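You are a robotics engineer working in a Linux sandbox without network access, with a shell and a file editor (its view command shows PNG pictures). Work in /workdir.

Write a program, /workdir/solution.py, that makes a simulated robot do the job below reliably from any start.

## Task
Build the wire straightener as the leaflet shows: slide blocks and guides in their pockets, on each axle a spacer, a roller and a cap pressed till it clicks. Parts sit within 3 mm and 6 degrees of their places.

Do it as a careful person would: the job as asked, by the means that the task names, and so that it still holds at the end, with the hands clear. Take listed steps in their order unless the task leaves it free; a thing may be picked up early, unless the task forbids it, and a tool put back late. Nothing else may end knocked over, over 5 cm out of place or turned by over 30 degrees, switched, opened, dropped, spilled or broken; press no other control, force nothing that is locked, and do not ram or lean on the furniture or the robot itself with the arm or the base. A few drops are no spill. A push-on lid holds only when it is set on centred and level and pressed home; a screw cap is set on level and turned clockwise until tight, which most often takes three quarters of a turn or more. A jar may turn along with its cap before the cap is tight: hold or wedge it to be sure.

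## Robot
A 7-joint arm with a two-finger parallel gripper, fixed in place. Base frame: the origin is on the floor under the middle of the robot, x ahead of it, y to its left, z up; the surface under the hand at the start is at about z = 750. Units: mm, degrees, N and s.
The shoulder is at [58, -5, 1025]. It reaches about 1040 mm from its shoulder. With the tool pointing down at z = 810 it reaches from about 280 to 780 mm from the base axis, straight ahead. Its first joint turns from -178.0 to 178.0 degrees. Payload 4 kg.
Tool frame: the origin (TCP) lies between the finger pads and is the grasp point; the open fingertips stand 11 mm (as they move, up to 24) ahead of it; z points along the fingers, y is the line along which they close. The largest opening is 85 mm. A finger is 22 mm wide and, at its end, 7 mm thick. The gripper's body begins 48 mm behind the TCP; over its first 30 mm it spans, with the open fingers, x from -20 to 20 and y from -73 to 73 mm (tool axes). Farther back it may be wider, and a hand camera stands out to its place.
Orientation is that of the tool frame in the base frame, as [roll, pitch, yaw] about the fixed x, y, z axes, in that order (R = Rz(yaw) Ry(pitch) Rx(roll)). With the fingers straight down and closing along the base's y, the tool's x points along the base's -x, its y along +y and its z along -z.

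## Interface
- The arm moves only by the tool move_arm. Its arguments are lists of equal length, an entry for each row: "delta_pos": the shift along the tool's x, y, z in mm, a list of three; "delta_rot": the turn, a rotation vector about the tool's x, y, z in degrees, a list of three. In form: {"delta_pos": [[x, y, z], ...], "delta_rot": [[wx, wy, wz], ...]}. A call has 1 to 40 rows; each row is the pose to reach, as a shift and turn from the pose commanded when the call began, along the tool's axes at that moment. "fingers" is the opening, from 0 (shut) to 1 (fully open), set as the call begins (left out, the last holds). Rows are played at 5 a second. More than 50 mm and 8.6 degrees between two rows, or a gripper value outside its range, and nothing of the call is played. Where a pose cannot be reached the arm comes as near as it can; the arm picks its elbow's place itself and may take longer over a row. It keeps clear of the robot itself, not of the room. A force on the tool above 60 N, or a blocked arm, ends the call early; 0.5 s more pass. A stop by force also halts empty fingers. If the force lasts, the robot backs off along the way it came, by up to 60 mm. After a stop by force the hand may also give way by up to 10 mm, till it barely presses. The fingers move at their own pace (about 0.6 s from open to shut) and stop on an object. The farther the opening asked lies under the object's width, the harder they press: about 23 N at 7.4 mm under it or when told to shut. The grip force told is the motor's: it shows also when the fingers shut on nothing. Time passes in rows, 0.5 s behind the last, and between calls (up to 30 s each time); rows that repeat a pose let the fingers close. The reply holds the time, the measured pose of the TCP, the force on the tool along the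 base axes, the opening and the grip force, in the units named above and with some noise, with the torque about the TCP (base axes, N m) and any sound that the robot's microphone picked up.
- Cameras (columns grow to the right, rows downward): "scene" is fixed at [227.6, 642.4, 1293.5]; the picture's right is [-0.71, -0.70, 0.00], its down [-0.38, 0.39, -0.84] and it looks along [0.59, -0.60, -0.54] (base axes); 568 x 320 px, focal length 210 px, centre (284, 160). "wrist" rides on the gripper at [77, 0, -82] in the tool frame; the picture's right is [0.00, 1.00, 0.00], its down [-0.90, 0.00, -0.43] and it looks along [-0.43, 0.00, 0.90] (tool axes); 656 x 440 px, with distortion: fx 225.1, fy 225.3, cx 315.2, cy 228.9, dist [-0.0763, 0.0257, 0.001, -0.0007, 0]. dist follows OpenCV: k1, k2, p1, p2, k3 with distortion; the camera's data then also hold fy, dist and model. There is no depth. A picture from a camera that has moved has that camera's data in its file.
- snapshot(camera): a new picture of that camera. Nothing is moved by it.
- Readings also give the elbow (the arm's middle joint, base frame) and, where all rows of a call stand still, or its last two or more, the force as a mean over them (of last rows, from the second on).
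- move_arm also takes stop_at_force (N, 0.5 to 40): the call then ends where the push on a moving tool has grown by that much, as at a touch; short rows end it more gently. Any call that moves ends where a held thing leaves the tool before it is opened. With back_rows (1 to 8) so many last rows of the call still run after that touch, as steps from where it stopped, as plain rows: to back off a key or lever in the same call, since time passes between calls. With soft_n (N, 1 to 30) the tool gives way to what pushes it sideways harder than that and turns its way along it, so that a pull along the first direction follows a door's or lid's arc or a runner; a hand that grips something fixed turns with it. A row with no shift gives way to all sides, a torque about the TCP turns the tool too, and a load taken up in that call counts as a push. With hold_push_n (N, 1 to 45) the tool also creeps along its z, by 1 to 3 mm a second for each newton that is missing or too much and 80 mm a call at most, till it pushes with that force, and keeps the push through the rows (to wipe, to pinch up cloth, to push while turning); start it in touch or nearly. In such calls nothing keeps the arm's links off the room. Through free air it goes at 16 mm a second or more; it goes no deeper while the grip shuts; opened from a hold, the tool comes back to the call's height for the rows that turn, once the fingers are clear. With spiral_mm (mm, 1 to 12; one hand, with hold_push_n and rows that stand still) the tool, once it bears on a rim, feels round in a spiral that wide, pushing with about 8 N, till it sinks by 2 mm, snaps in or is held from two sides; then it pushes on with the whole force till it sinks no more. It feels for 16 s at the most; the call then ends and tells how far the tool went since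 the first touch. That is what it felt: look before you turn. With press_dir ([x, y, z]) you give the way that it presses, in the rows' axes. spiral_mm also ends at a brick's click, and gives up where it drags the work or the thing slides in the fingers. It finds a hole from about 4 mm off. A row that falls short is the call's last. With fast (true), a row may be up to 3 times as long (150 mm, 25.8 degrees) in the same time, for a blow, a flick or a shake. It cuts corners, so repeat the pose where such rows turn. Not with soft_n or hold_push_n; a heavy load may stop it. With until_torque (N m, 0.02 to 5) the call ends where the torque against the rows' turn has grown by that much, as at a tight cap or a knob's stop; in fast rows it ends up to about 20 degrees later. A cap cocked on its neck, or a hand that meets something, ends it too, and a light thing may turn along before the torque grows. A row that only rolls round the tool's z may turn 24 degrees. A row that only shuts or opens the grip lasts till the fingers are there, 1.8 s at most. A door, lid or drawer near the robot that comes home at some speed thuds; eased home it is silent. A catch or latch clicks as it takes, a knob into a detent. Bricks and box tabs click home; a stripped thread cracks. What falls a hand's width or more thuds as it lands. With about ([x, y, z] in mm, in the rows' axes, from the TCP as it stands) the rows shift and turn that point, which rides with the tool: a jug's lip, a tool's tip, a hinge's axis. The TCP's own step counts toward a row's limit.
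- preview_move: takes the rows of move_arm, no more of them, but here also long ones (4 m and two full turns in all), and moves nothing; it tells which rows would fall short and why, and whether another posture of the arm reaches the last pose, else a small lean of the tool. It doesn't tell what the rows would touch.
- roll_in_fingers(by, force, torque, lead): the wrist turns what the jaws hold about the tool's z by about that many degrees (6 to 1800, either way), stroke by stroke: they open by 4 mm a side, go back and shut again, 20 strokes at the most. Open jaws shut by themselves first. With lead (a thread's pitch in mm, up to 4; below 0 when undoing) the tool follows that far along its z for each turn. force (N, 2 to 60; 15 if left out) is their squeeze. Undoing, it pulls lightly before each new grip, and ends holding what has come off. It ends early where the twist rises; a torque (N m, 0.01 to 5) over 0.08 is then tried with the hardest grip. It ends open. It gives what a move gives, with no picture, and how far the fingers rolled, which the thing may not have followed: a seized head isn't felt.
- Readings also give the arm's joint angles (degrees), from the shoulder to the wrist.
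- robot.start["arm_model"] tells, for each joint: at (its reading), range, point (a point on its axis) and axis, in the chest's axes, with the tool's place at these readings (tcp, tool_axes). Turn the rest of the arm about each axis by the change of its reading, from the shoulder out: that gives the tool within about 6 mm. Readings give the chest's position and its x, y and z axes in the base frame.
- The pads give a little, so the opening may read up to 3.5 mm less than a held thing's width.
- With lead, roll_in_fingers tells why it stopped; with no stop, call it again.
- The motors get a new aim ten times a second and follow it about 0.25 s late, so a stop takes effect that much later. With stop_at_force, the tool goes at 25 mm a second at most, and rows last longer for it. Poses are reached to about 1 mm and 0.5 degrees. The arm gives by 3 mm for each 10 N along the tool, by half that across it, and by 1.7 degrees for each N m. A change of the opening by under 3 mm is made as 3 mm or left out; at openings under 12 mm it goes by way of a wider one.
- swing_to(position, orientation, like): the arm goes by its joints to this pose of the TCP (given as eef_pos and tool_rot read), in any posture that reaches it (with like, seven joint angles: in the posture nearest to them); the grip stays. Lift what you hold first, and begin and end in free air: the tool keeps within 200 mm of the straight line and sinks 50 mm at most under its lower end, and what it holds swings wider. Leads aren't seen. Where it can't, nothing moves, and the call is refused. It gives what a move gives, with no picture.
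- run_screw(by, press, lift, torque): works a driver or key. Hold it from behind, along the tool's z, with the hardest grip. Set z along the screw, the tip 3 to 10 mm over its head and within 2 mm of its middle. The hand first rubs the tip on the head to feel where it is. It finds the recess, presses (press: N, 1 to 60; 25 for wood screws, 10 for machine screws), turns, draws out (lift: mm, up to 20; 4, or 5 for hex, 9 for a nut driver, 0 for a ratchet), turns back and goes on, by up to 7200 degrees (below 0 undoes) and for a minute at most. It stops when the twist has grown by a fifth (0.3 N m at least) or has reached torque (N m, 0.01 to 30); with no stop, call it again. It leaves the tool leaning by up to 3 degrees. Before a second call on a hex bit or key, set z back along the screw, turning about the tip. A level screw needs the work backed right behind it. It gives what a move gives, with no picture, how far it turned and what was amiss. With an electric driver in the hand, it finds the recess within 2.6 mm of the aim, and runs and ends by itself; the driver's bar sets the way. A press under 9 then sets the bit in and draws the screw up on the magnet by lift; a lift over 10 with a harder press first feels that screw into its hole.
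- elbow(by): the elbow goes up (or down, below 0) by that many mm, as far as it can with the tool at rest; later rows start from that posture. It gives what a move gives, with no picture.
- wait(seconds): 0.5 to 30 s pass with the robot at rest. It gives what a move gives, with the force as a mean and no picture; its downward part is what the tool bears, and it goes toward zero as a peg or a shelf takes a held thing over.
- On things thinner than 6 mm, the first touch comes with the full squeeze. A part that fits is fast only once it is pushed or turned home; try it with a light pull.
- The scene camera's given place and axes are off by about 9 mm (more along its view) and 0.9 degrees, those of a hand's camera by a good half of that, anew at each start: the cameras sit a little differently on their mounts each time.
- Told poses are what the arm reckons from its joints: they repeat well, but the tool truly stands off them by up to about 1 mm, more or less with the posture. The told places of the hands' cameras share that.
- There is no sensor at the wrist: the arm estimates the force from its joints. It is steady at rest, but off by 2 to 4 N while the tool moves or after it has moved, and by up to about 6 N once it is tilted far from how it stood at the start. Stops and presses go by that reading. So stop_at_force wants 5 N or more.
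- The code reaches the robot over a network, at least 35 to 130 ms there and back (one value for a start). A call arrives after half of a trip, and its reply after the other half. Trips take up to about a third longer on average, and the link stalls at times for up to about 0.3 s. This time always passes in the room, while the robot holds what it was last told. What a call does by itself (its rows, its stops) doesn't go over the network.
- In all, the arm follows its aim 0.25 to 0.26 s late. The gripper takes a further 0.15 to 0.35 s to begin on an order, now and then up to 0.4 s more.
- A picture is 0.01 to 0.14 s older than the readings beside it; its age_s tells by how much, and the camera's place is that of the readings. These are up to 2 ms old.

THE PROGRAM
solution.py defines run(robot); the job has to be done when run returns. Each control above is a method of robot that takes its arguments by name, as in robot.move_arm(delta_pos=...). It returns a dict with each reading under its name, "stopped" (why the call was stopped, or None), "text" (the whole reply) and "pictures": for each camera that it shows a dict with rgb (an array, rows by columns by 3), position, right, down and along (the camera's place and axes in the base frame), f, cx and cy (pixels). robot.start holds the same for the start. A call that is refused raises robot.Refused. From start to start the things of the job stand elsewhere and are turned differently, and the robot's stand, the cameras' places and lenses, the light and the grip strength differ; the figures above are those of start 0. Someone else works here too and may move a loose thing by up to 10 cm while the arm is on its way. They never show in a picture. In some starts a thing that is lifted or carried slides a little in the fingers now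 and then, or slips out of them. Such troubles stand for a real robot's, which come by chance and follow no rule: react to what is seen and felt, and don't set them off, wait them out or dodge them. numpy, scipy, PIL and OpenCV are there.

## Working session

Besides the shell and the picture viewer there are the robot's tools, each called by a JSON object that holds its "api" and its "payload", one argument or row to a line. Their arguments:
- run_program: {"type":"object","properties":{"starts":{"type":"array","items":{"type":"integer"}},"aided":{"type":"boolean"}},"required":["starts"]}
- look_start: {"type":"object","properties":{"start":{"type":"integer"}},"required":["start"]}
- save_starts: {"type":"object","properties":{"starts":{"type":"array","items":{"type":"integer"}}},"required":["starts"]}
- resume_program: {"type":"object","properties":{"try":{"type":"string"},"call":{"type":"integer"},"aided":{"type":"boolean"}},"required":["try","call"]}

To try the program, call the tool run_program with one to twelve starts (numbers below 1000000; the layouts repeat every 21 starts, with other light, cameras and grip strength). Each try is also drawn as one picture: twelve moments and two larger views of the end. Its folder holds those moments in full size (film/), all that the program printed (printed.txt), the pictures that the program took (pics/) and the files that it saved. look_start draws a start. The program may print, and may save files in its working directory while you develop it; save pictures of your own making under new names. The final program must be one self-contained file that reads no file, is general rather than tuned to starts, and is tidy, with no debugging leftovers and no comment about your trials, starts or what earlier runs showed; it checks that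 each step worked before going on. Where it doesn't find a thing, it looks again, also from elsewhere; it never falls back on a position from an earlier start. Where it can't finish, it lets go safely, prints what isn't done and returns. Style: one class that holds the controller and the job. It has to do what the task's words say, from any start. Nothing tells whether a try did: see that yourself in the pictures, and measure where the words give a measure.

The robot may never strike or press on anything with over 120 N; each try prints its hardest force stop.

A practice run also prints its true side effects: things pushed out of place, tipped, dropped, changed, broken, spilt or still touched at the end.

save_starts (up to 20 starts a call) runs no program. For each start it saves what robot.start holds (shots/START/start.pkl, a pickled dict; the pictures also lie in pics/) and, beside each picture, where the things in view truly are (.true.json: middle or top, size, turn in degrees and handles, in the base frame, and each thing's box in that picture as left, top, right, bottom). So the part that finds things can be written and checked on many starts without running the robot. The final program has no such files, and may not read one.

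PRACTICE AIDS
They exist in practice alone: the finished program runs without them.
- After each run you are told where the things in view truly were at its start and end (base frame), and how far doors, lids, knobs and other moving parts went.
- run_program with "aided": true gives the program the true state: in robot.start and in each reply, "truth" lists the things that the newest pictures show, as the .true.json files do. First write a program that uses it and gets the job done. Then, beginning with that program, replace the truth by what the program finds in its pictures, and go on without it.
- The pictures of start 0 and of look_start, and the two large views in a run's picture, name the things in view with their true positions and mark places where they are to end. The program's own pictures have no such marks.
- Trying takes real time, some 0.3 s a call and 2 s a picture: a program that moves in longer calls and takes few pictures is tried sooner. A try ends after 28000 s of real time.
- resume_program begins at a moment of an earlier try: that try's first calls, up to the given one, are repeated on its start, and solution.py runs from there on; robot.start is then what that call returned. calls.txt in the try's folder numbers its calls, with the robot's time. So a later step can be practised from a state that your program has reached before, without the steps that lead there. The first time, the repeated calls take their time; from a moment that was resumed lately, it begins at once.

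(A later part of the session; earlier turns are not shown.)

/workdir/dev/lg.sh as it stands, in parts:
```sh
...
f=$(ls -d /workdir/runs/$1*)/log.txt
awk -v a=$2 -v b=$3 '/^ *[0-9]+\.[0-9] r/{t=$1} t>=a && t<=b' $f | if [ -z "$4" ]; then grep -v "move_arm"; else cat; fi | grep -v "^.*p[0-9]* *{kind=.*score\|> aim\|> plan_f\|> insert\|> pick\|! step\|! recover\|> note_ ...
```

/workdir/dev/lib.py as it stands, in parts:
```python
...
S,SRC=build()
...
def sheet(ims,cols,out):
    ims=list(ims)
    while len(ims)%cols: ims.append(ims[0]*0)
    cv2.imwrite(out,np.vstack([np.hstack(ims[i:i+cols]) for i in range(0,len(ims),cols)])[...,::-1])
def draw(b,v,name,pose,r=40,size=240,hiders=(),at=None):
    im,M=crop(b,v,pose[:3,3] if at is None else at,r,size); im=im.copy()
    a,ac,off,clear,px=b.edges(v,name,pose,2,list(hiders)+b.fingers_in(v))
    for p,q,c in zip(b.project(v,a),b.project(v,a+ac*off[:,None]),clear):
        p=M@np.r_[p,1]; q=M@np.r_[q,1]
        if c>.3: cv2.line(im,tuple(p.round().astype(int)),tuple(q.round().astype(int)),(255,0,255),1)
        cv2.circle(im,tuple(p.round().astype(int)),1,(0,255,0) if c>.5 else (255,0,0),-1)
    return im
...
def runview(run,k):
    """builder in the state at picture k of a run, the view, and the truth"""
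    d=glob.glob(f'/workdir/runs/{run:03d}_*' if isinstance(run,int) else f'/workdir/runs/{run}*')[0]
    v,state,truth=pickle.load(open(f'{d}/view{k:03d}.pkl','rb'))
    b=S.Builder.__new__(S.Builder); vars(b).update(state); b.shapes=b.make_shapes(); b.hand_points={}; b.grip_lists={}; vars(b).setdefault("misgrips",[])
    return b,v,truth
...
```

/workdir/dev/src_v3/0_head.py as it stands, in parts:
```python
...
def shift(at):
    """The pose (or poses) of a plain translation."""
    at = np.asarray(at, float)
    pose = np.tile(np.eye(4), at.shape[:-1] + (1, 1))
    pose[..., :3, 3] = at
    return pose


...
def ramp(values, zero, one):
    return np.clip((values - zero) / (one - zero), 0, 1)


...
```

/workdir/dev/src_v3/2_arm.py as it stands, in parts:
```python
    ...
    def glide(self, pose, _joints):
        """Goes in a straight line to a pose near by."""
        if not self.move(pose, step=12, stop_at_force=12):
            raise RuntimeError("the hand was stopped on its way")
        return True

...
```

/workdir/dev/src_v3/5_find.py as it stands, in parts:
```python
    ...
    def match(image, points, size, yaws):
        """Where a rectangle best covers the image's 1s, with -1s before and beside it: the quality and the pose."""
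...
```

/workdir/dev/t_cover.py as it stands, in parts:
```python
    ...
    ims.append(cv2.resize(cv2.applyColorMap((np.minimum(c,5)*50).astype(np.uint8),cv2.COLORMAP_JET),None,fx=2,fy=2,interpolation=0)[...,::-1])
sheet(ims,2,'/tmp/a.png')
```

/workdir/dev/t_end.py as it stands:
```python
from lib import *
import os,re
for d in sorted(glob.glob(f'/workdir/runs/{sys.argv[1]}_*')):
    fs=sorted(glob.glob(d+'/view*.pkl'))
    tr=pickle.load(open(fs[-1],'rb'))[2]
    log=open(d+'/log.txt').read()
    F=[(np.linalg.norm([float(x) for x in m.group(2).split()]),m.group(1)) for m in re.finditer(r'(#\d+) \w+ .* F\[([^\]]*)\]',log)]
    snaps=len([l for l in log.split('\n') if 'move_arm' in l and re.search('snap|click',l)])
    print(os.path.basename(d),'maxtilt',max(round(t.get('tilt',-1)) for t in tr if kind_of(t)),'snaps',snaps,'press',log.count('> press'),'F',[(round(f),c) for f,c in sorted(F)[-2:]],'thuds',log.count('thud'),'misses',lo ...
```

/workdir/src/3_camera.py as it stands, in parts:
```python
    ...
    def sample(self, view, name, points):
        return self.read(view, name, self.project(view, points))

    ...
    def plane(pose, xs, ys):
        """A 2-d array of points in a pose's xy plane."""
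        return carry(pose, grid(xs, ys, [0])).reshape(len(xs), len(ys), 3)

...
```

{"api": "run_program", "payload": {
  "starts": [182,183,184,185,186,187,172,175,5001,5002,5003,5004],
  "aided": true
}}

```text
start 182: the program ran to its end; ended at 1116 s after 593 calls; force stops 0; side effects: none; picture: runs/024_start182/film.png
truly, at the start (base frame, mm): blue slide block middle [543.0, 248.0, 786.0], turned 141.0 degrees; blue slide block middle [478.0, 319.0, 786.0], turned 10.0 degrees; yellow wire guide middle [536.0, 373.0, 784.0], turned 16.0 degrees; yellow wire guide middle [463.0, 230.0, 784.0], turned 84.0 degrees; brass spacer middle [604.0, -155.0, 759.0], turned 0.0 degrees; grooved steel roller middle [602.0, 285.0, 768.0], turned -81.0 degrees; brass spacer middle [663.0, -63.0, 767.0], turned -59.0 degrees; grooved steel roller middle [455.0, 409.0, 765.0], turned 67.0 degrees; brass spacer middle [705.0, -184.0, 755.0], turned 27.0 degrees; grooved steel roller middle [636.0, 335.0, 768.0], turned 100.0 degrees; brass spacer middle [505.0, -103.0, 767.0], turned 42.0 degrees; grooved steel roller middle [605.0, 460.0, 768.0], turned 168.0 degrees; brass spacer middle [654.0, 67.0, 767.0], turned -158.0 degrees; grooved steel roller middle [516.0, 488.0, 768.0], turned -38.0 degrees; red axle cap middle [471.0, 72.0, 768.0], turned 64.0 degrees; red axle cap middle [468.0, 21.0, 768.0], turned 94.0 degrees
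truly, at the end (base frame, mm): blue slide block middle [721.0, 213.0, 800.0], turned 90.0 degrees; blue slide block middle [721.0, 147.0, 800.0], turned -90.0 degrees; yellow wire guide middle [736.0, 68.0, 798.0], turned -90.0 degrees; yellow wire guide middle [736.0, 292.0, 798.0], turned 90.0 degrees; grooved steel roller middle [750.0, 180.0, 810.0], turned -104.0 degrees; grooved steel roller middle [722.0, 213.0, 810.0], turned -128.0 degrees; grooved steel roller middle [750.0, 114.0, 810.0], turned 71.0 degrees; grooved steel roller middle [721.0, 147.0, 810.0], turned -167.0 degrees; grooved steel roller middle [750.0, 246.0, 810.0], turned -85.0 degrees; red axle cap middle [750.0, 180.0, 823.0], turned 34.0 degrees; red axle cap middle [750.0, 114.0, 823.0], turned 68.0 degrees; red axle cap middle [721.0, 147.0, 823.0], turned 21.0 degrees; red axle cap middle [750.0, 246.0, 823.0], turned -72.0 degrees; red axle cap middle [721.0, 213.0, 823.0], turned -100.0 degrees; straightener bed middle [735.0, 180.0, 793.0], turned -90.0 degrees; straightener kit board middle [635.0, 180.0, 759.0], turned -90.0 degrees
setback: a swing was cut short: the held thing left the tool; the commanded pose is now the measured one
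setback: the spacer slipped in the fingers, or out of them
setback: a swing was cut short: the held thing left the tool; the commanded pose is now the measured one
setback: a swing was cut short: the held thing left the tool; the commanded pose is now the measured one
the straightener is built
sim 1116s calls 593 pics 130 real 1251s

start 183: the program ran to its end; ended at 874 s after 494 calls; force stops 0; side effects: none; picture: runs/024_start183/film.png
truly, at the start (base frame, mm): blue slide block middle [544.0, 264.0, 786.0], turned 47.0 degrees; blue slide block middle [561.0, 169.0, 786.0], turned -79.0 degrees; yellow wire guide middle [629.0, -74.0, 784.0], turned 88.0 degrees; yellow wire guide middle [507.0, -16.0, 784.0], turned 37.0 degrees; grooved steel roller middle [598.0, 349.0, 768.0], turned -40.0 degrees; brass spacer middle [630.0, -278.0, 755.0], turned 160.0 degrees; grooved steel roller middle [794.0, 494.0, 756.0], turned -156.0 degrees; brass spacer middle [465.0, -231.0, 755.0], turned 63.0 degrees; grooved steel roller middle [468.0, 329.0, 768.0], turned 165.0 degrees; brass spacer middle [651.0, -138.0, 767.0], turned 71.0 degrees; grooved steel roller middle [581.0, 447.0, 768.0], turned 110.0 degrees; brass spacer middle [649.0, 56.0, 767.0], turned -176.0 degrees; grooved steel roller middle [487.0, 204.0, 768.0], turned -114.0 degrees; red axle cap middle [646.0, -227.0, 756.0], turned -134.0 degrees; red axle cap middle [757.0, -266.0, 756.0], turned -180.0 degrees; red axle cap middle [509.0, -107.0, 768.0], turned -70.0 degrees
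truly, at the end (base frame, mm): blue slide block middle [721.0, 97.0, 800.0], turned 89.0 degrees; blue slide block middle [721.0, 163.0, 800.0], turned -90.0 degrees; yellow wire guide middle [736.0, 18.0, 798.0], turned 90.0 degrees; yellow wire guide middle [736.0, 242.0, 798.0], turned 90.0 degrees; grooved steel roller middle [750.0, 64.0, 810.0], turned -76.0 degrees; grooved steel roller middle [721.0, 97.0, 810.0], turned -119.0 degrees; grooved steel roller middle [750.0, 196.0, 810.0], turned 166.0 degrees; grooved steel roller middle [721.0, 163.0, 810.0], turned 166.0 degrees; grooved steel roller middle [750.0, 130.0, 810.0], turned -157.0 degrees; red axle cap middle [750.0, 64.0, 823.0], turned 33.0 degrees; red axle cap middle [721.0, 97.0, 823.0], turned 2.0 degrees; red axle cap middle [721.0, 163.0, 823.0], turned -127.0 degrees; red axle cap middle [750.0, 196.0, 823.0], turned -1.0 degrees; red axle cap middle [750.0, 130.0, 823.0], turned 154.0 degrees; straightener bed middle [735.0, 130.0, 793.0], turned -90.0 degrees; straightener kit board middle [635.0, 130.0, 759.0], turned -90.0 degrees
the straightener is built
sim 874s calls 494 pics 100 real 1040s

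start 184: the program ran to its end; ended at 779 s after 463 calls; force stops 0; side effects: none; picture: runs/024_start184/film.png
truly, at the start (base frame, mm): blue slide block middle [505.0, 411.0, 786.0], turned 168.0 degrees; blue slide block middle [489.0, 472.0, 786.0], turned -22.0 degrees; yellow wire guide middle [635.0, 242.0, 784.0], turned -136.0 degrees; yellow wire guide middle [660.0, -127.0, 784.0], turned 154.0 degrees; brass spacer middle [525.0, -75.0, 767.0], turned 132.0 degrees; grooved steel roller middle [630.0, 350.0, 768.0], turned -26.0 degrees; brass spacer middle [507.0, -37.0, 767.0], turned -32.0 degrees; grooved steel roller middle [562.0, 531.0, 756.0], turned 59.0 degrees; grooved steel roller middle [782.0, 404.0, 768.0], turned -108.0 degrees; grooved steel roller middle [529.0, 316.0, 768.0], turned -59.0 degrees; brass spacer middle [487.0, -84.0, 767.0], turned -107.0 degrees; grooved steel roller middle [546.0, 252.0, 768.0], turned -105.0 degrees; red axle cap middle [803.0, -36.0, 768.0], turned 161.0 degrees; red axle cap middle [480.0, 165.0, 768.0], turned 84.0 degrees; red axle cap middle [569.0, 114.0, 768.0], turned 92.0 degrees; red axle cap middle [516.0, -124.0, 768.0], turned -45.0 degrees
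truly, at the end (base frame, mm): blue slide block middle [721.0, 147.0, 800.0], turned 90.0 degrees; blue slide block middle [721.0, 213.0, 800.0], turned -90.0 degrees; yellow wire guide middle [735.0, 68.0, 798.0], turned -90.0 degrees; yellow wire guide middle [735.0, 292.0, 798.0], turned 90.0 degrees; grooved steel roller middle [721.0, 213.0, 810.0], turned 20.0 degrees; grooved steel roller middle [749.0, 114.0, 810.0], turned 3.0 degrees; grooved steel roller middle [722.0, 147.0, 810.0], turned -59.0 degrees; grooved steel roller middle [750.0, 180.0, 810.0], turned -101.0 degrees; grooved steel roller middle [750.0, 246.0, 810.0], turned -137.0 degrees; red axle cap middle [721.0, 147.0, 823.0], turned 55.0 degrees; red axle cap middle [721.0, 213.0, 823.0], turned 78.0 degrees; red axle cap middle [750.0, 114.0, 823.0], turned 46.0 degrees; red axle cap middle [750.0, 246.0, 823.0], turned 74.0 degrees; red axle cap middle [750.0, 180.0, 823.0], turned 30.0 degrees; straightener bed middle [735.0, 180.0, 793.0], turned -90.0 degrees; straightener kit board middle [635.0, 180.0, 759.0], turned -90.0 degrees
setback: the roller isn't where it was
the straightener is built
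sim 779s calls 463 pics 95 real 917s

start 185: the program ran to its end; ended at 1382 s after 747 calls; force stops 0; side effects: none; picture: runs/024_start185/film.png
truly, at the start (base frame, mm): blue slide block middle [711.0, 582.0, 779.0], turned 21.0 degrees; blue slide block middle [574.0, 443.0, 786.0], turned 56.0 degrees; yellow wire guide middle [589.0, 155.0, 784.0], turned -36.0 degrees; yellow wire guide middle [630.0, -119.0, 772.0], turned -70.0 degrees; brass spacer middle [617.0, -39.0, 767.0], turned 103.0 degrees; grooved steel roller middle [499.0, 484.0, 768.0], turned 47.0 degrees; brass spacer middle [769.0, 24.0, 767.0], turned -17.0 degrees; grooved steel roller middle [511.0, 545.0, 768.0], turned -99.0 degrees; brass spacer middle [673.0, -95.0, 767.0], turned -21.0 degrees; grooved steel roller middle [475.0, 408.0, 768.0], turned 134.0 degrees; brass spacer middle [512.0, 119.0, 767.0], turned -141.0 degrees; grooved steel roller middle [543.0, 306.0, 768.0], turned 47.0 degrees; brass spacer middle [689.0, -55.0, 767.0], turned -136.0 degrees; grooved steel roller middle [764.0, 468.0, 768.0], turned -47.0 degrees; red axle cap middle [802.0, 75.0, 768.0], turned -85.0 degrees; red axle cap middle [431.0, 201.0, 758.0], turned -135.0 degrees
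truly, at the end (base frame, mm): blue slide block middle [721.0, 197.0, 800.0], turned 90.0 degrees; blue slide block middle [721.0, 264.0, 800.0], turned 90.0 degrees; yellow wire guide middle [735.0, 342.0, 798.0], turned -90.0 degrees; yellow wire guide middle [735.0, 118.0, 798.0], turned -90.0 degrees; grooved steel roller middle [750.0, 165.0, 810.0], turned -3.0 degrees; grooved steel roller middle [721.0, 198.0, 810.0], turned 91.0 degrees; grooved steel roller middle [750.0, 297.0, 810.0], turned 92.0 degrees; grooved steel roller middle [750.0, 231.0, 810.0], turned 21.0 degrees; grooved steel roller middle [721.0, 263.0, 810.0], turned 6.0 degrees; red axle cap middle [721.0, 264.0, 823.0], turned 25.0 degrees; red axle cap middle [721.0, 197.0, 823.0], turned -134.0 degrees; red axle cap middle [750.0, 230.0, 823.0], turned 125.0 degrees; red axle cap middle [750.0, 164.0, 823.0], turned -158.0 degrees; red axle cap middle [750.0, 296.0, 823.0], turned -52.0 degrees; straightener bed middle [736.0, 230.0, 793.0], turned -90.0 degrees; straightener kit board middle [635.0, 230.0, 759.0], turned -90.0 degrees
setback: the fingers met something over the roller
setback: the roller isn't where it was
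setback: the roller isn't where it was
setback: the roller isn't where it was
setback: the roller isn't where it was
setback: the roller isn't where it was
setback: the fingers met something over the roller
setback: the fingers met something over the roller
setback: the roller isn't where it was
setback: the fingers met something over the roller
the straightener is built
sim 1382s calls 746 pics 194 real 1378s

start 186: the program ran to its end; ended at 819 s after 470 calls; force stops 0; side effects: none; picture: runs/024_start186/film.png
truly, at the start (base frame, mm): blue slide block middle [560.0, 177.0, 786.0], turned -26.0 degrees; blue slide block middle [551.0, 234.0, 786.0], turned 162.0 degrees; yellow wire guide middle [672.0, 103.0, 784.0], turned -170.0 degrees; yellow wire guide middle [667.0, -43.0, 784.0], turned -83.0 degrees; grooved steel roller middle [786.0, 554.0, 768.0], turned -96.0 degrees; brass spacer middle [627.0, 10.0, 767.0], turned -91.0 degrees; grooved steel roller middle [590.0, 409.0, 768.0], turned -1.0 degrees; brass spacer middle [500.0, 344.0, 767.0], turned -68.0 degrees; grooved steel roller middle [571.0, 536.0, 768.0], turned -68.0 degrees; brass spacer middle [502.0, 200.0, 767.0], turned -177.0 degrees; grooved steel roller middle [500.0, 244.0, 768.0], turned 93.0 degrees; brass spacer middle [525.0, 13.0, 767.0], turned 180.0 degrees; grooved steel roller middle [537.0, 619.0, 763.0], turned -107.0 degrees; red axle cap middle [513.0, -84.0, 756.0], turned -15.0 degrees; red axle cap middle [664.0, -134.0, 756.0], turned 62.0 degrees; red axle cap middle [520.0, 58.0, 768.0], turned -96.0 degrees
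truly, at the end (base frame, mm): blue slide block middle [721.0, 247.0, 800.0], turned -90.0 degrees; blue slide block middle [721.0, 313.0, 800.0], turned 90.0 degrees; yellow wire guide middle [736.0, 392.0, 798.0], turned -90.0 degrees; yellow wire guide middle [736.0, 168.0, 798.0], turned -90.0 degrees; grooved steel roller middle [722.0, 313.0, 810.0], turned 20.0 degrees; grooved steel roller middle [750.0, 280.0, 810.0], turned -16.0 degrees; grooved steel roller middle [750.0, 214.0, 810.0], turned -126.0 degrees; grooved steel roller middle [750.0, 346.0, 810.0], turned 138.0 degrees; grooved steel roller middle [722.0, 247.0, 810.0], turned -3.0 degrees; red axle cap middle [750.0, 214.0, 823.0], turned -18.0 degrees; red axle cap middle [721.0, 313.0, 823.0], turned 112.0 degrees; red axle cap middle [750.0, 280.0, 823.0], turned -130.0 degrees; red axle cap middle [750.0, 346.0, 823.0], turned 11.0 degrees; straightener bed middle [735.0, 280.0, 793.0], turned -90.0 degrees; straightener kit board middle [635.0, 280.0, 759.0], turned -90.0 degrees; straightener leaflet middle [971.0, 434.0, 883.0], turned -90.0 degrees
the straightener is built
sim 819s calls 470 pics 98 real 931s

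start 187: the program ran to its end; ended at 955 s after 502 calls; force stops 0; side effects: none; picture: runs/024_start187/film.png
truly, at the start (base frame, mm): blue slide block middle [638.0, 383.0, 786.0], turned -8.0 degrees; blue slide block middle [530.0, 177.0, 786.0], turned 76.0 degrees; yellow wire guide middle [503.0, 248.0, 784.0], turned -172.0 degrees; yellow wire guide middle [493.0, -89.0, 784.0], turned -133.0 degrees; brass spacer middle [547.0, -74.0, 767.0], turned 148.0 degrees; grooved steel roller middle [639.0, 229.0, 768.0], turned -100.0 degrees; brass spacer middle [676.0, -117.0, 767.0], turned 162.0 degrees; grooved steel roller middle [782.0, 315.0, 768.0], turned -81.0 degrees; brass spacer middle [530.0, 92.0, 767.0], turned 54.0 degrees; grooved steel roller middle [454.0, 224.0, 765.0], turned 15.0 degrees; grooved steel roller middle [770.0, 522.0, 756.0], turned 131.0 degrees; brass spacer middle [648.0, -48.0, 767.0], turned 37.0 degrees; grooved steel roller middle [709.0, 313.0, 768.0], turned -170.0 degrees; red axle cap middle [772.0, -108.0, 768.0], turned -177.0 degrees; red axle cap middle [606.0, -190.0, 768.0], turned -6.0 degrees; red axle cap middle [512.0, 133.0, 768.0], turned -131.0 degrees
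truly, at the end (base frame, mm): blue slide block middle [721.0, 97.0, 800.0], turned -90.0 degrees; blue slide block middle [721.0, 163.0, 800.0], turned 90.0 degrees; yellow wire guide middle [735.0, 18.0, 798.0], turned 90.0 degrees; yellow wire guide middle [736.0, 242.0, 798.0], turned -90.0 degrees; grooved steel roller middle [750.0, 196.0, 810.0], turned -107.0 degrees; grooved steel roller middle [749.0, 64.0, 810.0], turned -105.0 degrees; grooved steel roller middle [721.0, 96.0, 810.0], turned -165.0 degrees; grooved steel roller middle [721.0, 163.0, 810.0], turned 45.0 degrees; grooved steel roller middle [750.0, 130.0, 810.0], turned 177.0 degrees; red axle cap middle [721.0, 163.0, 823.0], turned -108.0 degrees; red axle cap middle [750.0, 64.0, 823.0], turned 64.0 degrees; red axle cap middle [750.0, 196.0, 823.0], turned -165.0 degrees; red axle cap middle [721.0, 97.0, 823.0], turned -171.0 degrees; red axle cap middle [750.0, 130.0, 823.0], turned -158.0 degrees; straightener bed middle [735.0, 130.0, 793.0], turned -90.0 degrees; straightener kit board middle [635.0, 130.0, 759.0], turned -90.0 degrees
setback: the spacer isn't where it was
the straightener is built
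sim 955s calls 502 pics 107 real 1062s

start 172: the program ran to its end; ended at 767 s after 447 calls; force stops 0; side effects: none; picture: runs/024_start172/film.png
truly, at the start (base frame, mm): blue slide block middle [535.0, 319.0, 786.0], turned 4.0 degrees; blue slide block middle [482.0, 299.0, 786.0], turned 44.0 degrees; yellow wire guide middle [561.0, -176.0, 784.0], turned 54.0 degrees; yellow wire guide middle [682.0, -249.0, 772.0], turned 115.0 degrees; brass spacer middle [542.0, -55.0, 767.0], turned 67.0 degrees; grooved steel roller middle [620.0, 217.0, 768.0], turned 34.0 degrees; brass spacer middle [713.0, -38.0, 767.0], turned 98.0 degrees; grooved steel roller middle [653.0, 432.0, 768.0], turned 103.0 degrees; brass spacer middle [520.0, 85.0, 767.0], turned -153.0 degrees; grooved steel roller middle [597.0, 433.0, 768.0], turned 168.0 degrees; brass spacer middle [570.0, 105.0, 767.0], turned 105.0 degrees; grooved steel roller middle [662.0, 366.0, 768.0], turned -4.0 degrees; brass spacer middle [683.0, -194.0, 767.0], turned 151.0 degrees; grooved steel roller middle [527.0, 133.0, 768.0], turned 103.0 degrees; red axle cap middle [729.0, -128.0, 768.0], turned -132.0 degrees; red axle cap middle [607.0, -275.0, 756.0], turned 109.0 degrees
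truly, at the end (base frame, mm): blue slide block middle [721.0, 97.0, 800.0], turned -90.0 degrees; blue slide block middle [721.0, 163.0, 800.0], turned 90.0 degrees; yellow wire guide middle [736.0, 242.0, 798.0], turned 90.0 degrees; yellow wire guide middle [736.0, 18.0, 798.0], turned 90.0 degrees; grooved steel roller middle [751.0, 130.0, 810.0], turned 33.0 degrees; grooved steel roller middle [722.0, 97.0, 810.0], turned 143.0 degrees; grooved steel roller middle [722.0, 163.0, 810.0], turned -118.0 degrees; grooved steel roller middle [750.0, 64.0, 810.0], turned -24.0 degrees; grooved steel roller middle [750.0, 196.0, 810.0], turned 141.0 degrees; red axle cap middle [721.0, 163.0, 823.0], turned -96.0 degrees; red axle cap middle [721.0, 97.0, 823.0], turned 180.0 degrees; red axle cap middle [750.0, 196.0, 823.0], turned 27.0 degrees; red axle cap middle [750.0, 64.0, 823.0], turned 151.0 degrees; red axle cap middle [750.0, 130.0, 823.0], turned -155.0 degrees; straightener bed middle [736.0, 130.0, 793.0], turned -90.0 degrees; straightener kit board middle [635.0, 130.0, 759.0], turned -90.0 degrees
the straightener is built
sim 767s calls 446 pics 89 real 900s

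start 175: the program ran to its end; ended at 979 s after 518 calls; force stops 0; side effects: none; picture: runs/024_start175/film.png
truly, at the start (base frame, mm): blue slide block middle [550.0, 347.0, 786.0], turned -71.0 degrees; blue slide block middle [538.0, 202.0, 786.0], turned -24.0 degrees; yellow wire guide middle [498.0, 80.0, 784.0], turned -174.0 degrees; yellow wire guide middle [691.0, -267.0, 772.0], turned -4.0 degrees; brass spacer middle [482.0, -130.0, 767.0], turned -140.0 degrees; grooved steel roller middle [645.0, 225.0, 768.0], turned 177.0 degrees; grooved steel roller middle [653.0, 297.0, 768.0], turned 39.0 degrees; brass spacer middle [604.0, -292.0, 755.0], turned 156.0 degrees; grooved steel roller middle [468.0, 147.0, 768.0], turned -38.0 degrees; brass spacer middle [819.0, -26.0, 759.0], turned 79.0 degrees; grooved steel roller middle [571.0, 267.0, 768.0], turned 11.0 degrees; brass spacer middle [547.0, 24.0, 767.0], turned 132.0 degrees; grooved steel roller middle [570.0, 147.0, 768.0], turned 180.0 degrees; red axle cap middle [605.0, -70.0, 768.0], turned -56.0 degrees; red axle cap middle [462.0, -2.0, 768.0], turned 127.0 degrees; red axle cap middle [516.0, -195.0, 768.0], turned 64.0 degrees
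truly, at the end (base frame, mm): blue slide block middle [720.0, 47.0, 800.0], turned -90.0 degrees; blue slide block middle [721.0, 113.0, 800.0], turned -90.0 degrees; yellow wire guide middle [735.0, 192.0, 798.0], turned 90.0 degrees; yellow wire guide middle [736.0, -32.0, 798.0], turned -90.0 degrees; grooved steel roller middle [721.0, 113.0, 810.0], turned -115.0 degrees; grooved steel roller middle [721.0, 47.0, 810.0], turned 99.0 degrees; grooved steel roller middle [750.0, 146.0, 810.0], turned -85.0 degrees; grooved steel roller middle [750.0, 14.0, 810.0], turned -73.0 degrees; grooved steel roller middle [750.0, 80.0, 810.0], turned 147.0 degrees; red axle cap middle [750.0, 14.0, 823.0], turned -5.0 degrees; red axle cap middle [750.0, 146.0, 823.0], turned 175.0 degrees; red axle cap middle [750.0, 80.0, 823.0], turned 122.0 degrees; red axle cap middle [721.0, 113.0, 823.0], turned -151.0 degrees; red axle cap middle [720.0, 47.0, 823.0], turned -104.0 degrees; straightener bed middle [735.0, 80.0, 793.0], turned -90.0 degrees; straightener kit board middle [635.0, 80.0, 759.0], turned -90.0 degrees
the straightener is built
sim 979s calls 518 pics 107 real 1096s

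start 5001: the program ran to its end; ended at 844 s after 482 calls; force stops 0; side effects: none; picture: runs/024_start5001/film.png
truly, at the start (base frame, mm): blue slide block middle [788.0, 430.0, 774.0], turned -97.0 degrees; blue slide block middle [470.0, 301.0, 786.0], turned -28.0 degrees; yellow wire guide middle [666.0, 240.0, 784.0], turned 77.0 degrees; yellow wire guide middle [628.0, -197.0, 784.0], turned -154.0 degrees; brass spacer middle [731.0, -233.0, 767.0], turned 122.0 degrees; grooved steel roller middle [570.0, 219.0, 768.0], turned -89.0 degrees; brass spacer middle [580.0, -125.0, 767.0], turned -69.0 degrees; grooved steel roller middle [517.0, 222.0, 768.0], turned 41.0 degrees; brass spacer middle [476.0, -2.0, 767.0], turned 170.0 degrees; grooved steel roller middle [708.0, 334.0, 768.0], turned -52.0 degrees; brass spacer middle [674.0, -82.0, 767.0], turned 16.0 degrees; grooved steel roller middle [533.0, 60.0, 768.0], turned 88.0 degrees; brass spacer middle [606.0, -306.0, 755.0], turned -5.0 degrees; grooved steel roller middle [608.0, 152.0, 768.0], turned -165.0 degrees; red axle cap middle [493.0, -194.0, 768.0], turned -23.0 degrees; red axle cap middle [550.0, -249.0, 768.0], turned -59.0 degrees
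truly, at the end (base frame, mm): blue slide block middle [721.0, 47.0, 800.0], turned -90.0 degrees; blue slide block middle [721.0, 113.0, 800.0], turned -90.0 degrees; yellow wire guide middle [736.0, -32.0, 798.0], turned 90.0 degrees; yellow wire guide middle [736.0, 192.0, 798.0], turned -91.0 degrees; grooved steel roller middle [750.0, 14.0, 810.0], turned -168.0 degrees; grooved steel roller middle [750.0, 146.0, 810.0], turned 51.0 degrees; grooved steel roller middle [721.0, 48.0, 810.0], turned 8.0 degrees; grooved steel roller middle [750.0, 80.0, 810.0], turned 46.0 degrees; grooved steel roller middle [722.0, 114.0, 810.0], turned -96.0 degrees; red axle cap middle [750.0, 146.0, 823.0], turned 52.0 degrees; red axle cap middle [721.0, 47.0, 823.0], turned 100.0 degrees; red axle cap middle [721.0, 113.0, 823.0], turned 11.0 degrees; red axle cap middle [750.0, 80.0, 823.0], turned -154.0 degrees; red axle cap middle [750.0, 14.0, 823.0], turned -175.0 degrees; straightener bed middle [736.0, 80.0, 793.0], turned -90.0 degrees; straightener kit board middle [635.0, 80.0, 759.0], turned -90.0 degrees
setback: the roller isn't where it was
the straightener is built
sim 844s calls 482 pics 100 real 996s

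start 5002: the program ran to its end; ended at 840 s after 492 calls; force stops 0; side effects: none; picture: runs/024_start5002/film.png
truly, at the start (base frame, mm): blue slide block middle [535.0, 319.0, 786.0], turned 4.0 degrees; blue slide block middle [482.0, 299.0, 786.0], turned 44.0 degrees; yellow wire guide middle [561.0, -176.0, 784.0], turned 54.0 degrees; yellow wire guide middle [682.0, -249.0, 772.0], turned 115.0 degrees; brass spacer middle [542.0, -55.0, 767.0], turned 67.0 degrees; grooved steel roller middle [620.0, 217.0, 768.0], turned 34.0 degrees; brass spacer middle [713.0, -38.0, 767.0], turned 98.0 degrees; grooved steel roller middle [653.0, 432.0, 768.0], turned 103.0 degrees; brass spacer middle [520.0, 85.0, 767.0], turned -153.0 degrees; grooved steel roller middle [597.0, 433.0, 768.0], turned 168.0 degrees; brass spacer middle [570.0, 105.0, 767.0], turned 105.0 degrees; grooved steel roller middle [662.0, 366.0, 768.0], turned -4.0 degrees; brass spacer middle [683.0, -194.0, 767.0], turned 151.0 degrees; grooved steel roller middle [527.0, 133.0, 768.0], turned 103.0 degrees; red axle cap middle [729.0, -128.0, 768.0], turned -132.0 degrees; red axle cap middle [607.0, -275.0, 756.0], turned 109.0 degrees
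truly, at the end (base frame, mm): blue slide block middle [721.0, 97.0, 800.0], turned -90.0 degrees; blue slide block middle [721.0, 163.0, 800.0], turned 90.0 degrees; yellow wire guide middle [736.0, 242.0, 798.0], turned 89.0 degrees; yellow wire guide middle [735.0, 18.0, 798.0], turned 89.0 degrees; grooved steel roller middle [750.0, 130.0, 810.0], turned 13.0 degrees; grooved steel roller middle [750.0, 64.0, 810.0], turned 54.0 degrees; grooved steel roller middle [722.0, 164.0, 810.0], turned -162.0 degrees; grooved steel roller middle [722.0, 97.0, 810.0], turned 48.0 degrees; grooved steel roller middle [750.0, 196.0, 810.0], turned 141.0 degrees; red axle cap middle [721.0, 163.0, 823.0], turned -90.0 degrees; red axle cap middle [721.0, 97.0, 823.0], turned 173.0 degrees; red axle cap middle [750.0, 196.0, 823.0], turned 31.0 degrees; red axle cap middle [750.0, 64.0, 823.0], turned 156.0 degrees; red axle cap middle [750.0, 130.0, 823.0], turned 148.0 degrees; straightener bed middle [736.0, 130.0, 793.0], turned -90.0 degrees; straightener kit board middle [635.0, 130.0, 759.0], turned -90.0 degrees
setback: a swing was cut short: the held thing left the tool; the commanded pose is now the measured one
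setback: a swing was cut short: the held thing left the tool; the commanded pose is now the measured one
the straightener is built
sim 840s calls 492 pics 100 real 979s

start 5003: the program ran to its end; ended at 877 s after 489 calls; force stops 0; side effects: none; picture: runs/024_start5003/film.png
truly, at the start (base frame, mm): blue slide block middle [775.0, 448.0, 763.0], turned -97.0 degrees; blue slide block middle [702.0, 396.0, 786.0], turned -76.0 degrees; yellow wire guide middle [602.0, 140.0, 784.0], turned 127.0 degrees; yellow wire guide middle [529.0, -212.0, 784.0], turned 140.0 degrees; brass spacer middle [589.0, 13.0, 767.0], turned 65.0 degrees; grooved steel roller middle [477.0, 270.0, 768.0], turned -170.0 degrees; brass spacer middle [515.0, -49.0, 767.0], turned 163.0 degrees; grooved steel roller middle [790.0, 319.0, 768.0], turned -90.0 degrees; brass spacer middle [612.0, -73.0, 767.0], turned 17.0 degrees; grooved steel roller middle [549.0, 229.0, 768.0], turned 8.0 degrees; brass spacer middle [470.0, -92.0, 767.0], turned -105.0 degrees; grooved steel roller middle [605.0, 210.0, 768.0], turned -65.0 degrees; brass spacer middle [733.0, -87.0, 767.0], turned 78.0 degrees; grooved steel roller middle [464.0, 217.0, 768.0], turned 125.0 degrees; red axle cap middle [571.0, -81.0, 768.0], turned 9.0 degrees; red axle cap middle [515.0, 55.0, 768.0], turned 121.0 degrees
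truly, at the end (base frame, mm): blue slide block middle [721.0, 47.0, 800.0], turned 90.0 degrees; blue slide block middle [721.0, 113.0, 800.0], turned -90.0 degrees; yellow wire guide middle [736.0, -32.0, 798.0], turned 90.0 degrees; yellow wire guide middle [736.0, 192.0, 798.0], turned 90.0 degrees; grooved steel roller middle [750.0, 80.0, 810.0], turned 144.0 degrees; grooved steel roller middle [722.0, 47.0, 810.0], turned -31.0 degrees; grooved steel roller middle [750.0, 14.0, 810.0], turned -84.0 degrees; grooved steel roller middle [722.0, 113.0, 810.0], turned -6.0 degrees; grooved steel roller middle [750.0, 146.0, 810.0], turned 68.0 degrees; red axle cap middle [721.0, 47.0, 823.0], turned 43.0 degrees; red axle cap middle [750.0, 80.0, 823.0], turned 157.0 degrees; red axle cap middle [750.0, 146.0, 823.0], turned 126.0 degrees; red axle cap middle [721.0, 113.0, 823.0], turned -16.0 degrees; red axle cap middle [750.0, 14.0, 823.0], turned 155.0 degrees; straightener bed middle [735.0, 80.0, 793.0], turned -90.0 degrees; straightener kit board middle [635.0, 80.0, 759.0], turned -90.0 degrees
the straightener is built
sim 877s calls 489 pics 99 real 987s

start 5004: the program ran to its end; ended at 926 s after 522 calls; force stops 0; side effects: none; picture: runs/024_start5004/film.png
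truly, at the start (base frame, mm): blue slide block middle [618.0, 232.0, 786.0], turned 59.0 degrees; blue slide block middle [549.0, 363.0, 786.0], turned -170.0 degrees; yellow wire guide middle [771.0, -23.0, 784.0], turned -62.0 degrees; yellow wire guide middle [611.0, 277.0, 784.0], turned 144.0 degrees; brass spacer middle [580.0, 170.0, 767.0], turned 124.0 degrees; grooved steel roller middle [665.0, 374.0, 768.0], turned -12.0 degrees; grooved steel roller middle [711.0, 576.0, 762.0], turned -144.0 degrees; brass spacer middle [576.0, -13.0, 767.0], turned 62.0 degrees; grooved steel roller middle [537.0, 436.0, 768.0], turned -40.0 degrees; brass spacer middle [737.0, -154.0, 755.0], turned 59.0 degrees; grooved steel roller middle [569.0, 532.0, 768.0], turned 1.0 degrees; brass spacer middle [544.0, 110.0, 767.0], turned 178.0 degrees; grooved steel roller middle [723.0, 419.0, 768.0], turned -147.0 degrees; red axle cap middle [501.0, 273.0, 758.0], turned 93.0 degrees; red axle cap middle [610.0, 61.0, 768.0], turned 24.0 degrees; red axle cap middle [612.0, 350.0, 768.0], turned 33.0 degrees
truly, at the end (base frame, mm): blue slide block middle [771.0, 264.0, 800.0], turned -90.0 degrees; blue slide block middle [771.0, 197.0, 800.0], turned 90.0 degrees; yellow wire guide middle [785.0, 342.0, 798.0], turned -90.0 degrees; yellow wire guide middle [786.0, 118.0, 798.0], turned 90.0 degrees; grooved steel roller middle [800.0, 164.0, 810.0], turned -42.0 degrees; grooved steel roller middle [771.0, 198.0, 810.0], turned 4.0 degrees; grooved steel roller middle [800.0, 296.0, 810.0], turned -71.0 degrees; grooved steel roller middle [800.0, 230.0, 810.0], turned -50.0 degrees; grooved steel roller middle [771.0, 264.0, 810.0], turned -90.0 degrees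; red axle cap middle [771.0, 197.0, 823.0], turned 80.0 degrees; red axle cap middle [800.0, 296.0, 823.0], turned 73.0 degrees; red axle cap middle [800.0, 230.0, 823.0], turned -55.0 degrees; red axle cap middle [771.0, 264.0, 823.0], turned 8.0 degrees; red axle cap middle [800.0, 164.0, 823.0], turned -43.0 degrees; straightener bed middle [785.0, 230.0, 793.0], turned -90.0 degrees; straightener kit board middle [685.0, 230.0, 759.0], turned -90.0 degrees
setback: the grip on the roller is wrong
the straightener is built
sim 926s calls 522 pics 109 real 1056s
```

```bash
cd /workdir/dev; export OMP_NUM_THREADS=1 OPENBLAS_NUM_THREADS=1; python t_end.py 024 | cut -c1-100; grep -n "! step" ../runs/024_start185/log.txt | cut -c1-90 | head -3; awk '/! step/{c++} {if (c<4) print}' ../runs/024_start185/log.txt | grep -v "kind=.*score.*tilt=.*sure\|> exam\|> plan_\|> pick\|> recover\|! step\|> search" | tail -42 | sed 's/ r[0-9]* #/ #/; s/stop_at_force/sf/; s/move_arm //; s/  */ /g; s/stopped in row.*force on the tool.*/STOP/' | cut -c1-220
```

```text
024_start172 maxtilt 0 snaps 5 press 0 F [(15, '#430'), (32, '#431')] thuds 0 misses 0
024_start175 maxtilt 0 snaps 5 press 0 F [(11, '#408'), (12, '#435')] thuds 0 misses 3
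024_start182 maxtilt 0 snaps 5 press 0 F [(13, '#413'), (22, '#435')] thuds 0 misses 0
024_start183 maxtilt 0 snaps 5 press 0 F [(12, '#369'), (20, '#305')] thuds 0 misses 1
024_start184 maxtilt 0 snaps 5 press 0 F [(11, '#340'), (12, '#320')] thuds 0 misses 0
024_start185 maxtilt 0 snaps 5 press 0 F [(19, '#89'), (27, '#569')] thuds 0 misses 0
024_start186 maxtilt 0 snaps 5 press 0 F [(9, '#417'), (21, '#341')] thuds 0 misses 0
024_start187 maxtilt 0 snaps 5 press 0 F [(10, '#357'), (11, '#377')] thuds 0 misses 0
024_start5001 maxtilt 0 snaps 5 press 0 F [(12, '#380'), (23, '#360')] thuds 0 misses 1
024_start5002 maxtilt 0 snaps 5 press 0 F [(12, '#416'), (21, '#335')] thuds 0 misses 3
024_start5003 maxtilt 0 snaps 5 press 0 F [(13, '#410'), (13, '#428')] thuds 0 misses 0
024_start5004 maxtilt 0 snaps 5 press 0 F [(10, '#411'), (11, '#377')] thuds 0 misses 0
399: 615.5 r647 #342 p78  ! step: the fingers met something over the roller
413: 638.8 r671 #355 p84  ! step: the roller isn't where it was
427: 674.0 r705 #371 p91  ! step: the roller isn't where it was
 531.1 #299 p68 < feel_home True
 #300 [0. 0. 0.] {'fingers': 0.528235294117647} -> [748.9 164.3 830.1] F[0.1 0.7 2.8] w45.1 
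 #301 [ 11.9 0.1 -43.4] {} -> [749.1 164.3 874.7] F[-0.7 -1.5 0.3] w45.1 
 534.5 #302 p69 > note_seated 
 534.5 #302 p69 fit bed n1 d[ 0.3 -0.3 0.1] r[ 0.1 0.1 -0. ] m0.08
 534.5 #302 p69 fit roller n1 d[0.2 0.6 0.1] r[0. 0. 0.3] m0.15
 534.5 #302 p69 > step [{kind=roller at=[-14. 33.] filled=False tries=0 misses=0 presses=0}]
 534.5 #302 p69 < plan_fitting {start=<[765.1 468.9 767.7] z[ 0 0 100] yaw-53> goal=<[721.9 264. 808.9] z[ 0 0 100] yaw-0> tool=<[ 7. 0. 22.1] z[-42 0 -91] yaw90> width=32.00 extras=[14, 14]}
 #303 [0. 0. 0.] {'fingers': 0.5411764705882353} -> [749.1 164.3 874.4] F[-0.7 -1.4 0.4] w45.1 
 539.1 #305 p70 fit roller n1 d[ 0.1 -0.4 -0.1] r[-0. 0. 0.1] m0.17
 #306 [-10.5 -0.1 22.5] {'sf': 10} -> [759.2 465.5 810.7] F[-0.9 0.1 2.2] w45.1 
 #307 [-9.2 1.5 18.9] {'sf': 8} -> [760. 463.7 788.7] F[-0.5 -1.5 2.4] w45.1 
 #308 [ 0.5 -0.4 -0.9] {'sf': 8} -> [760. 463.7 790.5] F[-0.4 -1.2 1.4] w45.1 
 #309 [0. 0. 0.] {'fingers': 0.0} -> [760.1 463.8 790.4] F[-0.7 -1.3 1.6] w31.5 
 #310 [ 19.3 0.1 -41.5] {} -> [759.9 463.6 835.8] F[-0.6 -1. -0.5] w31.5 
 548.0 #310 p70 > insert 
 #313 [-7.5 0. 16.2] {'sf': 10} -> [722.5 257.4 859. ] F[-1.3 -2.7 0.7] w31.5 
 555.4 #314 p71 see_held True d[-0.4 1.5 -0. ]
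 555.4 #314 p71 fit bed n1 d[-0. -0.1 -0. ] r[-0. -0. 0.3] m0.02
 #315 [-1. -2.1 1.9] {'sf': 8} -> [720.3 257. 856.7] F[-0.5 -2.2 0.5] w31.5 
 556.5 #315 p71 > feel_home 
 #316 [-4.2 -0. 9. ] {'sf': 8} -> [720. 257. 847.2] F[ 0.1 -1.9 1.2] w31.5 
 #317 [-9.8 -0.1 21.2] {'sf': 8} -> [720.5 257.1 832.2] F[-0.4 -1.4 1.9] w31.5 STOP
 561.8 #317 p71 < feel_home True
 #318 [0. 0. 0.] {'fingers': 0.5352941176470588} -> [720.6 257.1 832.3] F[-0.2 -1.3 1.1] w45.6 
 #319 [ 18.9 0.1 -40.8] {} -> [720.6 256.8 876.5] F[-1. -2.7 1.9] w45.6 
 565.1 #320 p72 > note_seated 
 565.1 #320 p72 fit bed n1 d[-0. -0.2 -0. ] r[-0. -0. 0.1] m0.04
 565.1 #320 p72 fit roller n1 d[-0.1 -0.1 0.1] r[-0. 0. -0.1] m0.06
 565.1 #320 p72 > step [{kind=roller at=[-14. -33.] filled=False tries=0 misses=0 presses=0}]
 599.6 #336 p77 < plan_fitting {start=<[512.6 544.3 760.1] z[ 0 7 100] yaw-59> goal=<[721.8 198. 809. ] z[ 0 0 100] yaw-0> tool=<[ 3.2 0. 18.1] z[-17 0 -98] yaw90> width=32.00 extras=[14, 14]}
 #337 [0. 0. 0.] {'fingers': 0.5411764705882353} -> [472.2 577.7 839.5] F[-0.9 1.5 3.6] w45.6 
 611.9 #340 p78 fit roller n1 d[-3.2 -0.6 0.2] r[-0. 0. -0.2] m0.26
 #341 [-6.5 -3.4 24.1] {'sf': 10} -> [506.4 543.7 798.2] F[-0.6 -0.1 2.6] w45.6 
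 #342 [-2.8 -1.4 19.5] {'sf': 8} -> [506.5 545.4 783.3] F[-0.2 0.5 3.7] w45.6 STOP
 615.5 #342 p78 ! pick: the fingers met something over the roller
 #343 [ 16.6 6.6 -115.3] {} -> [506. 545.1 900.7] F[ 1.2 -0.5 0.6] w45.6 
 628.1 #349 p81 > step [{kind=roller at=[-14. -33.] filled=False tries=1 misses=0 presses=0}]
 #356 [-28.6 49.7 -48.5] {} -> [448.9 566.9 900.1] F[0.2 2. 1.1] w45.6 
 656.8 #363 p87 > step [{kind=roller at=[-14. -33.] filled=False tries=2 misses=0 presses=0}]
 #372 [ 66.2 24.1 -59. ] {} -> [518.6 466.8 899.9] F[-1.4 -3.1 -0.5] w45.6 
 690.8 #379 p94 > step [{kind=roller at=[-14. -33.] filled=False tries=3 misses=0 presses=0}]
```

```bash
cd /workdir/dev; export OMP_NUM_THREADS=1 OPENBLAS_NUM_THREADS=1; grep "exam\|kind=roller pose=<\[5[01]\|plan_[fs].* {start=<\[5[01]" ../runs/024_start185/log.txt | sed 's/ r[0-9]* #/ #/; s/  */ /g; s/examined=.*//; s/goal=.*//' | grep "\[5[01].... 5[345]\|None" | cut -c1-170 | head -40; cat > t_tmp.py <<'E'
from lib import *
ims=[]
for k in (73,74,75,76,77,78,82,83,84,88,89,90):
    b,v,truth=runview('024_start185',k); v.maps={}
    t=[t for t in truth if 'roller' in t['name'] and t['centre'][1]>500]
    if k in(73,84): print(k,t,b.board[:3,3],b.table,b.white)
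    im=draw(b,v,'roller',S.shift([511.5,544.3,767.7]),r=45,size=260); cv2.putText(im,str(k),(2,14),0,.5,(255,0,0)); ims.append(im)
sheet(ims,6,'/tmp/a.png')
E
python t_tmp.py
```

```text
73 [{'name': 'grooved steel roller', 'centre': [511.0, 545.0, 768.0], 'size': [32.0, 32.0, 12.0], 'yaw': -99.0, 'tilt': 0, 'foot_top_z': [762.0, 774.0]}] [635.8  169.94 755.69] 749.95 [1.09 1.   0.92]
84 [{'name': 'grooved steel roller', 'centre': [511.0, 545.0, 768.0], 'size': [32.0, 32.0, 12.0], 'yaw': -99.0, 'tilt': 0, 'foot_top_z': [762.0, 774.0]}] [635.8  169.94 755.69] 749.95 [1.09 1.   0.92]
```

View /tmp/a.png

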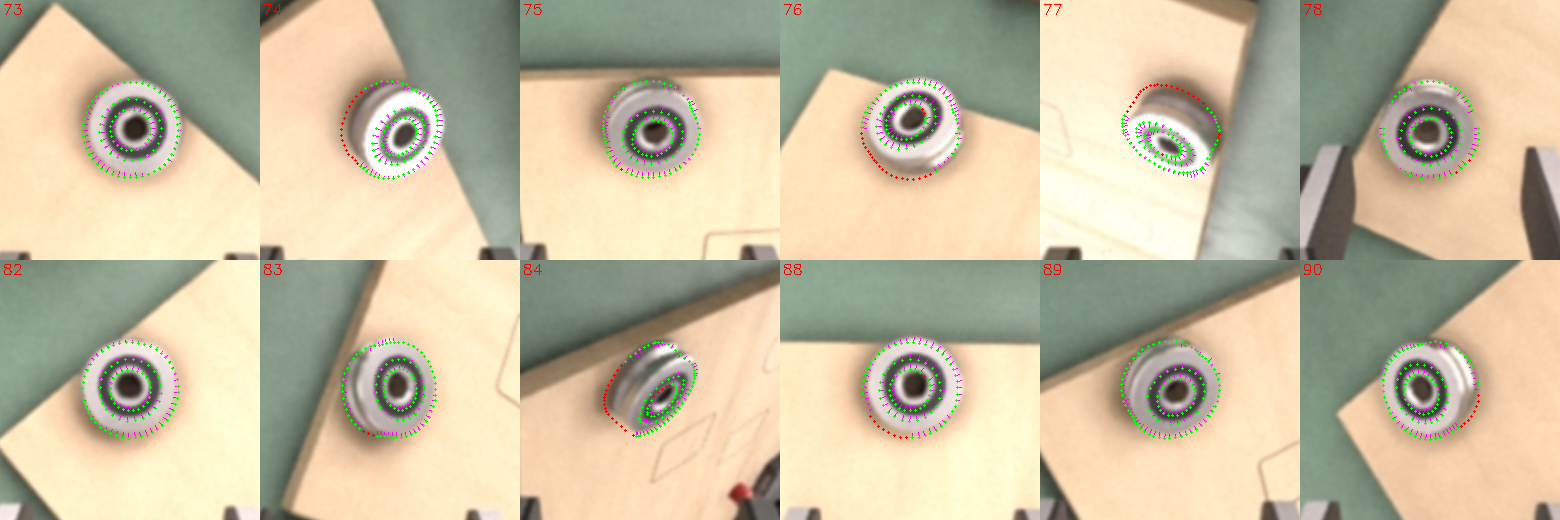

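```bash
cd /workdir/dev; export OMP_NUM_THREADS=1 OPENBLAS_NUM_THREADS=1; grep "fit board\|fit bed n1[0-9]\|feel_board" ../runs/024_start185/log.txt | head; echo; for d in ../runs/02[2-4]_*; do echo -n "$(basename $d) "; grep -m1 "fit board" $d/log.txt | sed 's/.*fit board//; s/r\[.*\]//; s/  */ /g'; done | paste - - -; cat > t_tmp.py <<'E'
from lib import *
b,v,truth=runview('024_start185',2); v1=runview('024_start185',1)[1]; b3,v3,_=runview('024_start185',3)
print(b3.board)
points = b.plane(S.shift(762*S.Z), np.arange(250, 1050, 4), np.arange(-600, 900, 4))
rgb=np.zeros(points.shape); ims=[]
for w in (v1,v):
    w.maps={}
    rgb += b.sample(w, "rgb", points) * (b.sample(w, "clear", points) > 0.99)[..., None]
    seen, shares = rgb.any(-1), rgb / (rgb.sum(-1, keepdims=True) + 0.02)
    warm = shares[..., 0] - shares[..., 1]
    wood = (2 * S.ramp(warm - np.percentile(warm[seen], 10), 0.02, 0.09) - 1) * seen
    q,top=b.match(wood, points, S.BOARD_SIZE, np.arange(-30, 31, 2)); print(q,top[:3,3])
    ims+=[(np.clip(b.sample(w,'rgb',points),0,1)*255).astype(np.uint8),np.dstack([(wood*127+127).astype(np.uint8)]*3)]
sheet([cv2.resize(i,None,fx=1.5,fy=1.5) for i in ims],2,'/tmp/a.png')
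E
python t_tmp.py
```

```text
  42.5 r116 #35 p17  fit board n15 d[ 10.1 -14.   -0.2] r[-0.  -0.2  0. ] m0.44
  42.5 r119 #35 p17  fit bed n15 d[ 6.9  0.9 -0.5] r[ 0.   0.1 -0. ] m0.08
  42.5 r184 #35 p17  > feel_board 
  77.8 r202 #44 p17  < feel_board 761.95
  77.8 r219 #44 p17  fit board n15 d[-0.3 -0.1 -0.3] r[-0.  0. -0.] m0.43
  77.8 r221 #44 p17  fit bed n15 d[ 6.9  1.  -0.5] r[ 0.   0.1 -0. ] m0.09

022_start112  n15 d[ 8.1 -4.2 -0.4] m0.13	022_start124  n15 d[ 4.2 -3. -0.3] m0.11	022_start151  n15 d[ 4.1 -9.1 -0.7] m0.06
022_start154  n15 d[ 1.5 -8.6 -0.6] m0.12	022_start161  n15 d[ 5.9 3.4 -0.3] m0.13	022_start166  n15 d[10. 3. -1.3] m0.08
023_start168  n15 d[ 0.6 2.7 -0.8] m0.07	023_start169  n15 d[ 4.3 1.3 -0.5] m0.07	023_start170  n15 d[ 1.2 5.3 -0.8] m0.10
023_start171  n15 d[ 2.4 -3.5 -0.7] m0.07	023_start173  n15 d[ 4.4 -5.1 -0.3] m0.11	023_start174  n15 d[ 5.5 1.1 -0.8] m0.08
023_start176  n15 d[ 5.8 1.4 -0.8] m0.08	023_start177  n15 d[-3.9 0.9 -0.5] m0.07	023_start178  n15 d[ 8.8 5.4 -0.6] m0.11
023_start179  n15 d[12.8 -5. -0.5] m0.10	023_start180  n15 d[ 19.2 -26. -0.8] m0.15	023_start181  n15 d[ 4.6 5.9 -0.6] m0.10
024_start172  n15 d[-0.2 -2.8 -0.6] m0.06	024_start175  n15 d[ 8.3 2.2 -1.1] m0.13	024_start182  n15 d[ 5.2 -0.7 -0.4] m0.12
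024_start183  n15 d[ 6.3 -1.2 -0.1] m0.08	024_start184  n15 d[ 9.5 -0.5 -0.7] m0.07	024_start185  n15 d[ 10.1 -14. -0.2] m0.44
024_start186  n15 d[ 8.7 -0.9 -1. ] m0.08	024_start187  n15 d[ 5.2 -3.7 -0.5] m0.08	024_start5001  n15 d[ 6.8 12.4 -0.6] m0.07
024_start5002  n15 d[ 8.9 8.6 -0.6] m0.07	024_start5003  n15 d[ 2.4 0.4 -0.8] m0.10	024_start5004  n15 d[ 6.5 8.5 -0.2] m0.08
[[  1.   0.   0. 626.]
 [  0.   1.   0. 184.]
 [  0.   0.   1. 756.]
 [  0.   0.   0.   1.]]
0.48804597777112096 [626. 212. 762.]
0.6074436072196813 [626. 184. 762.]
```

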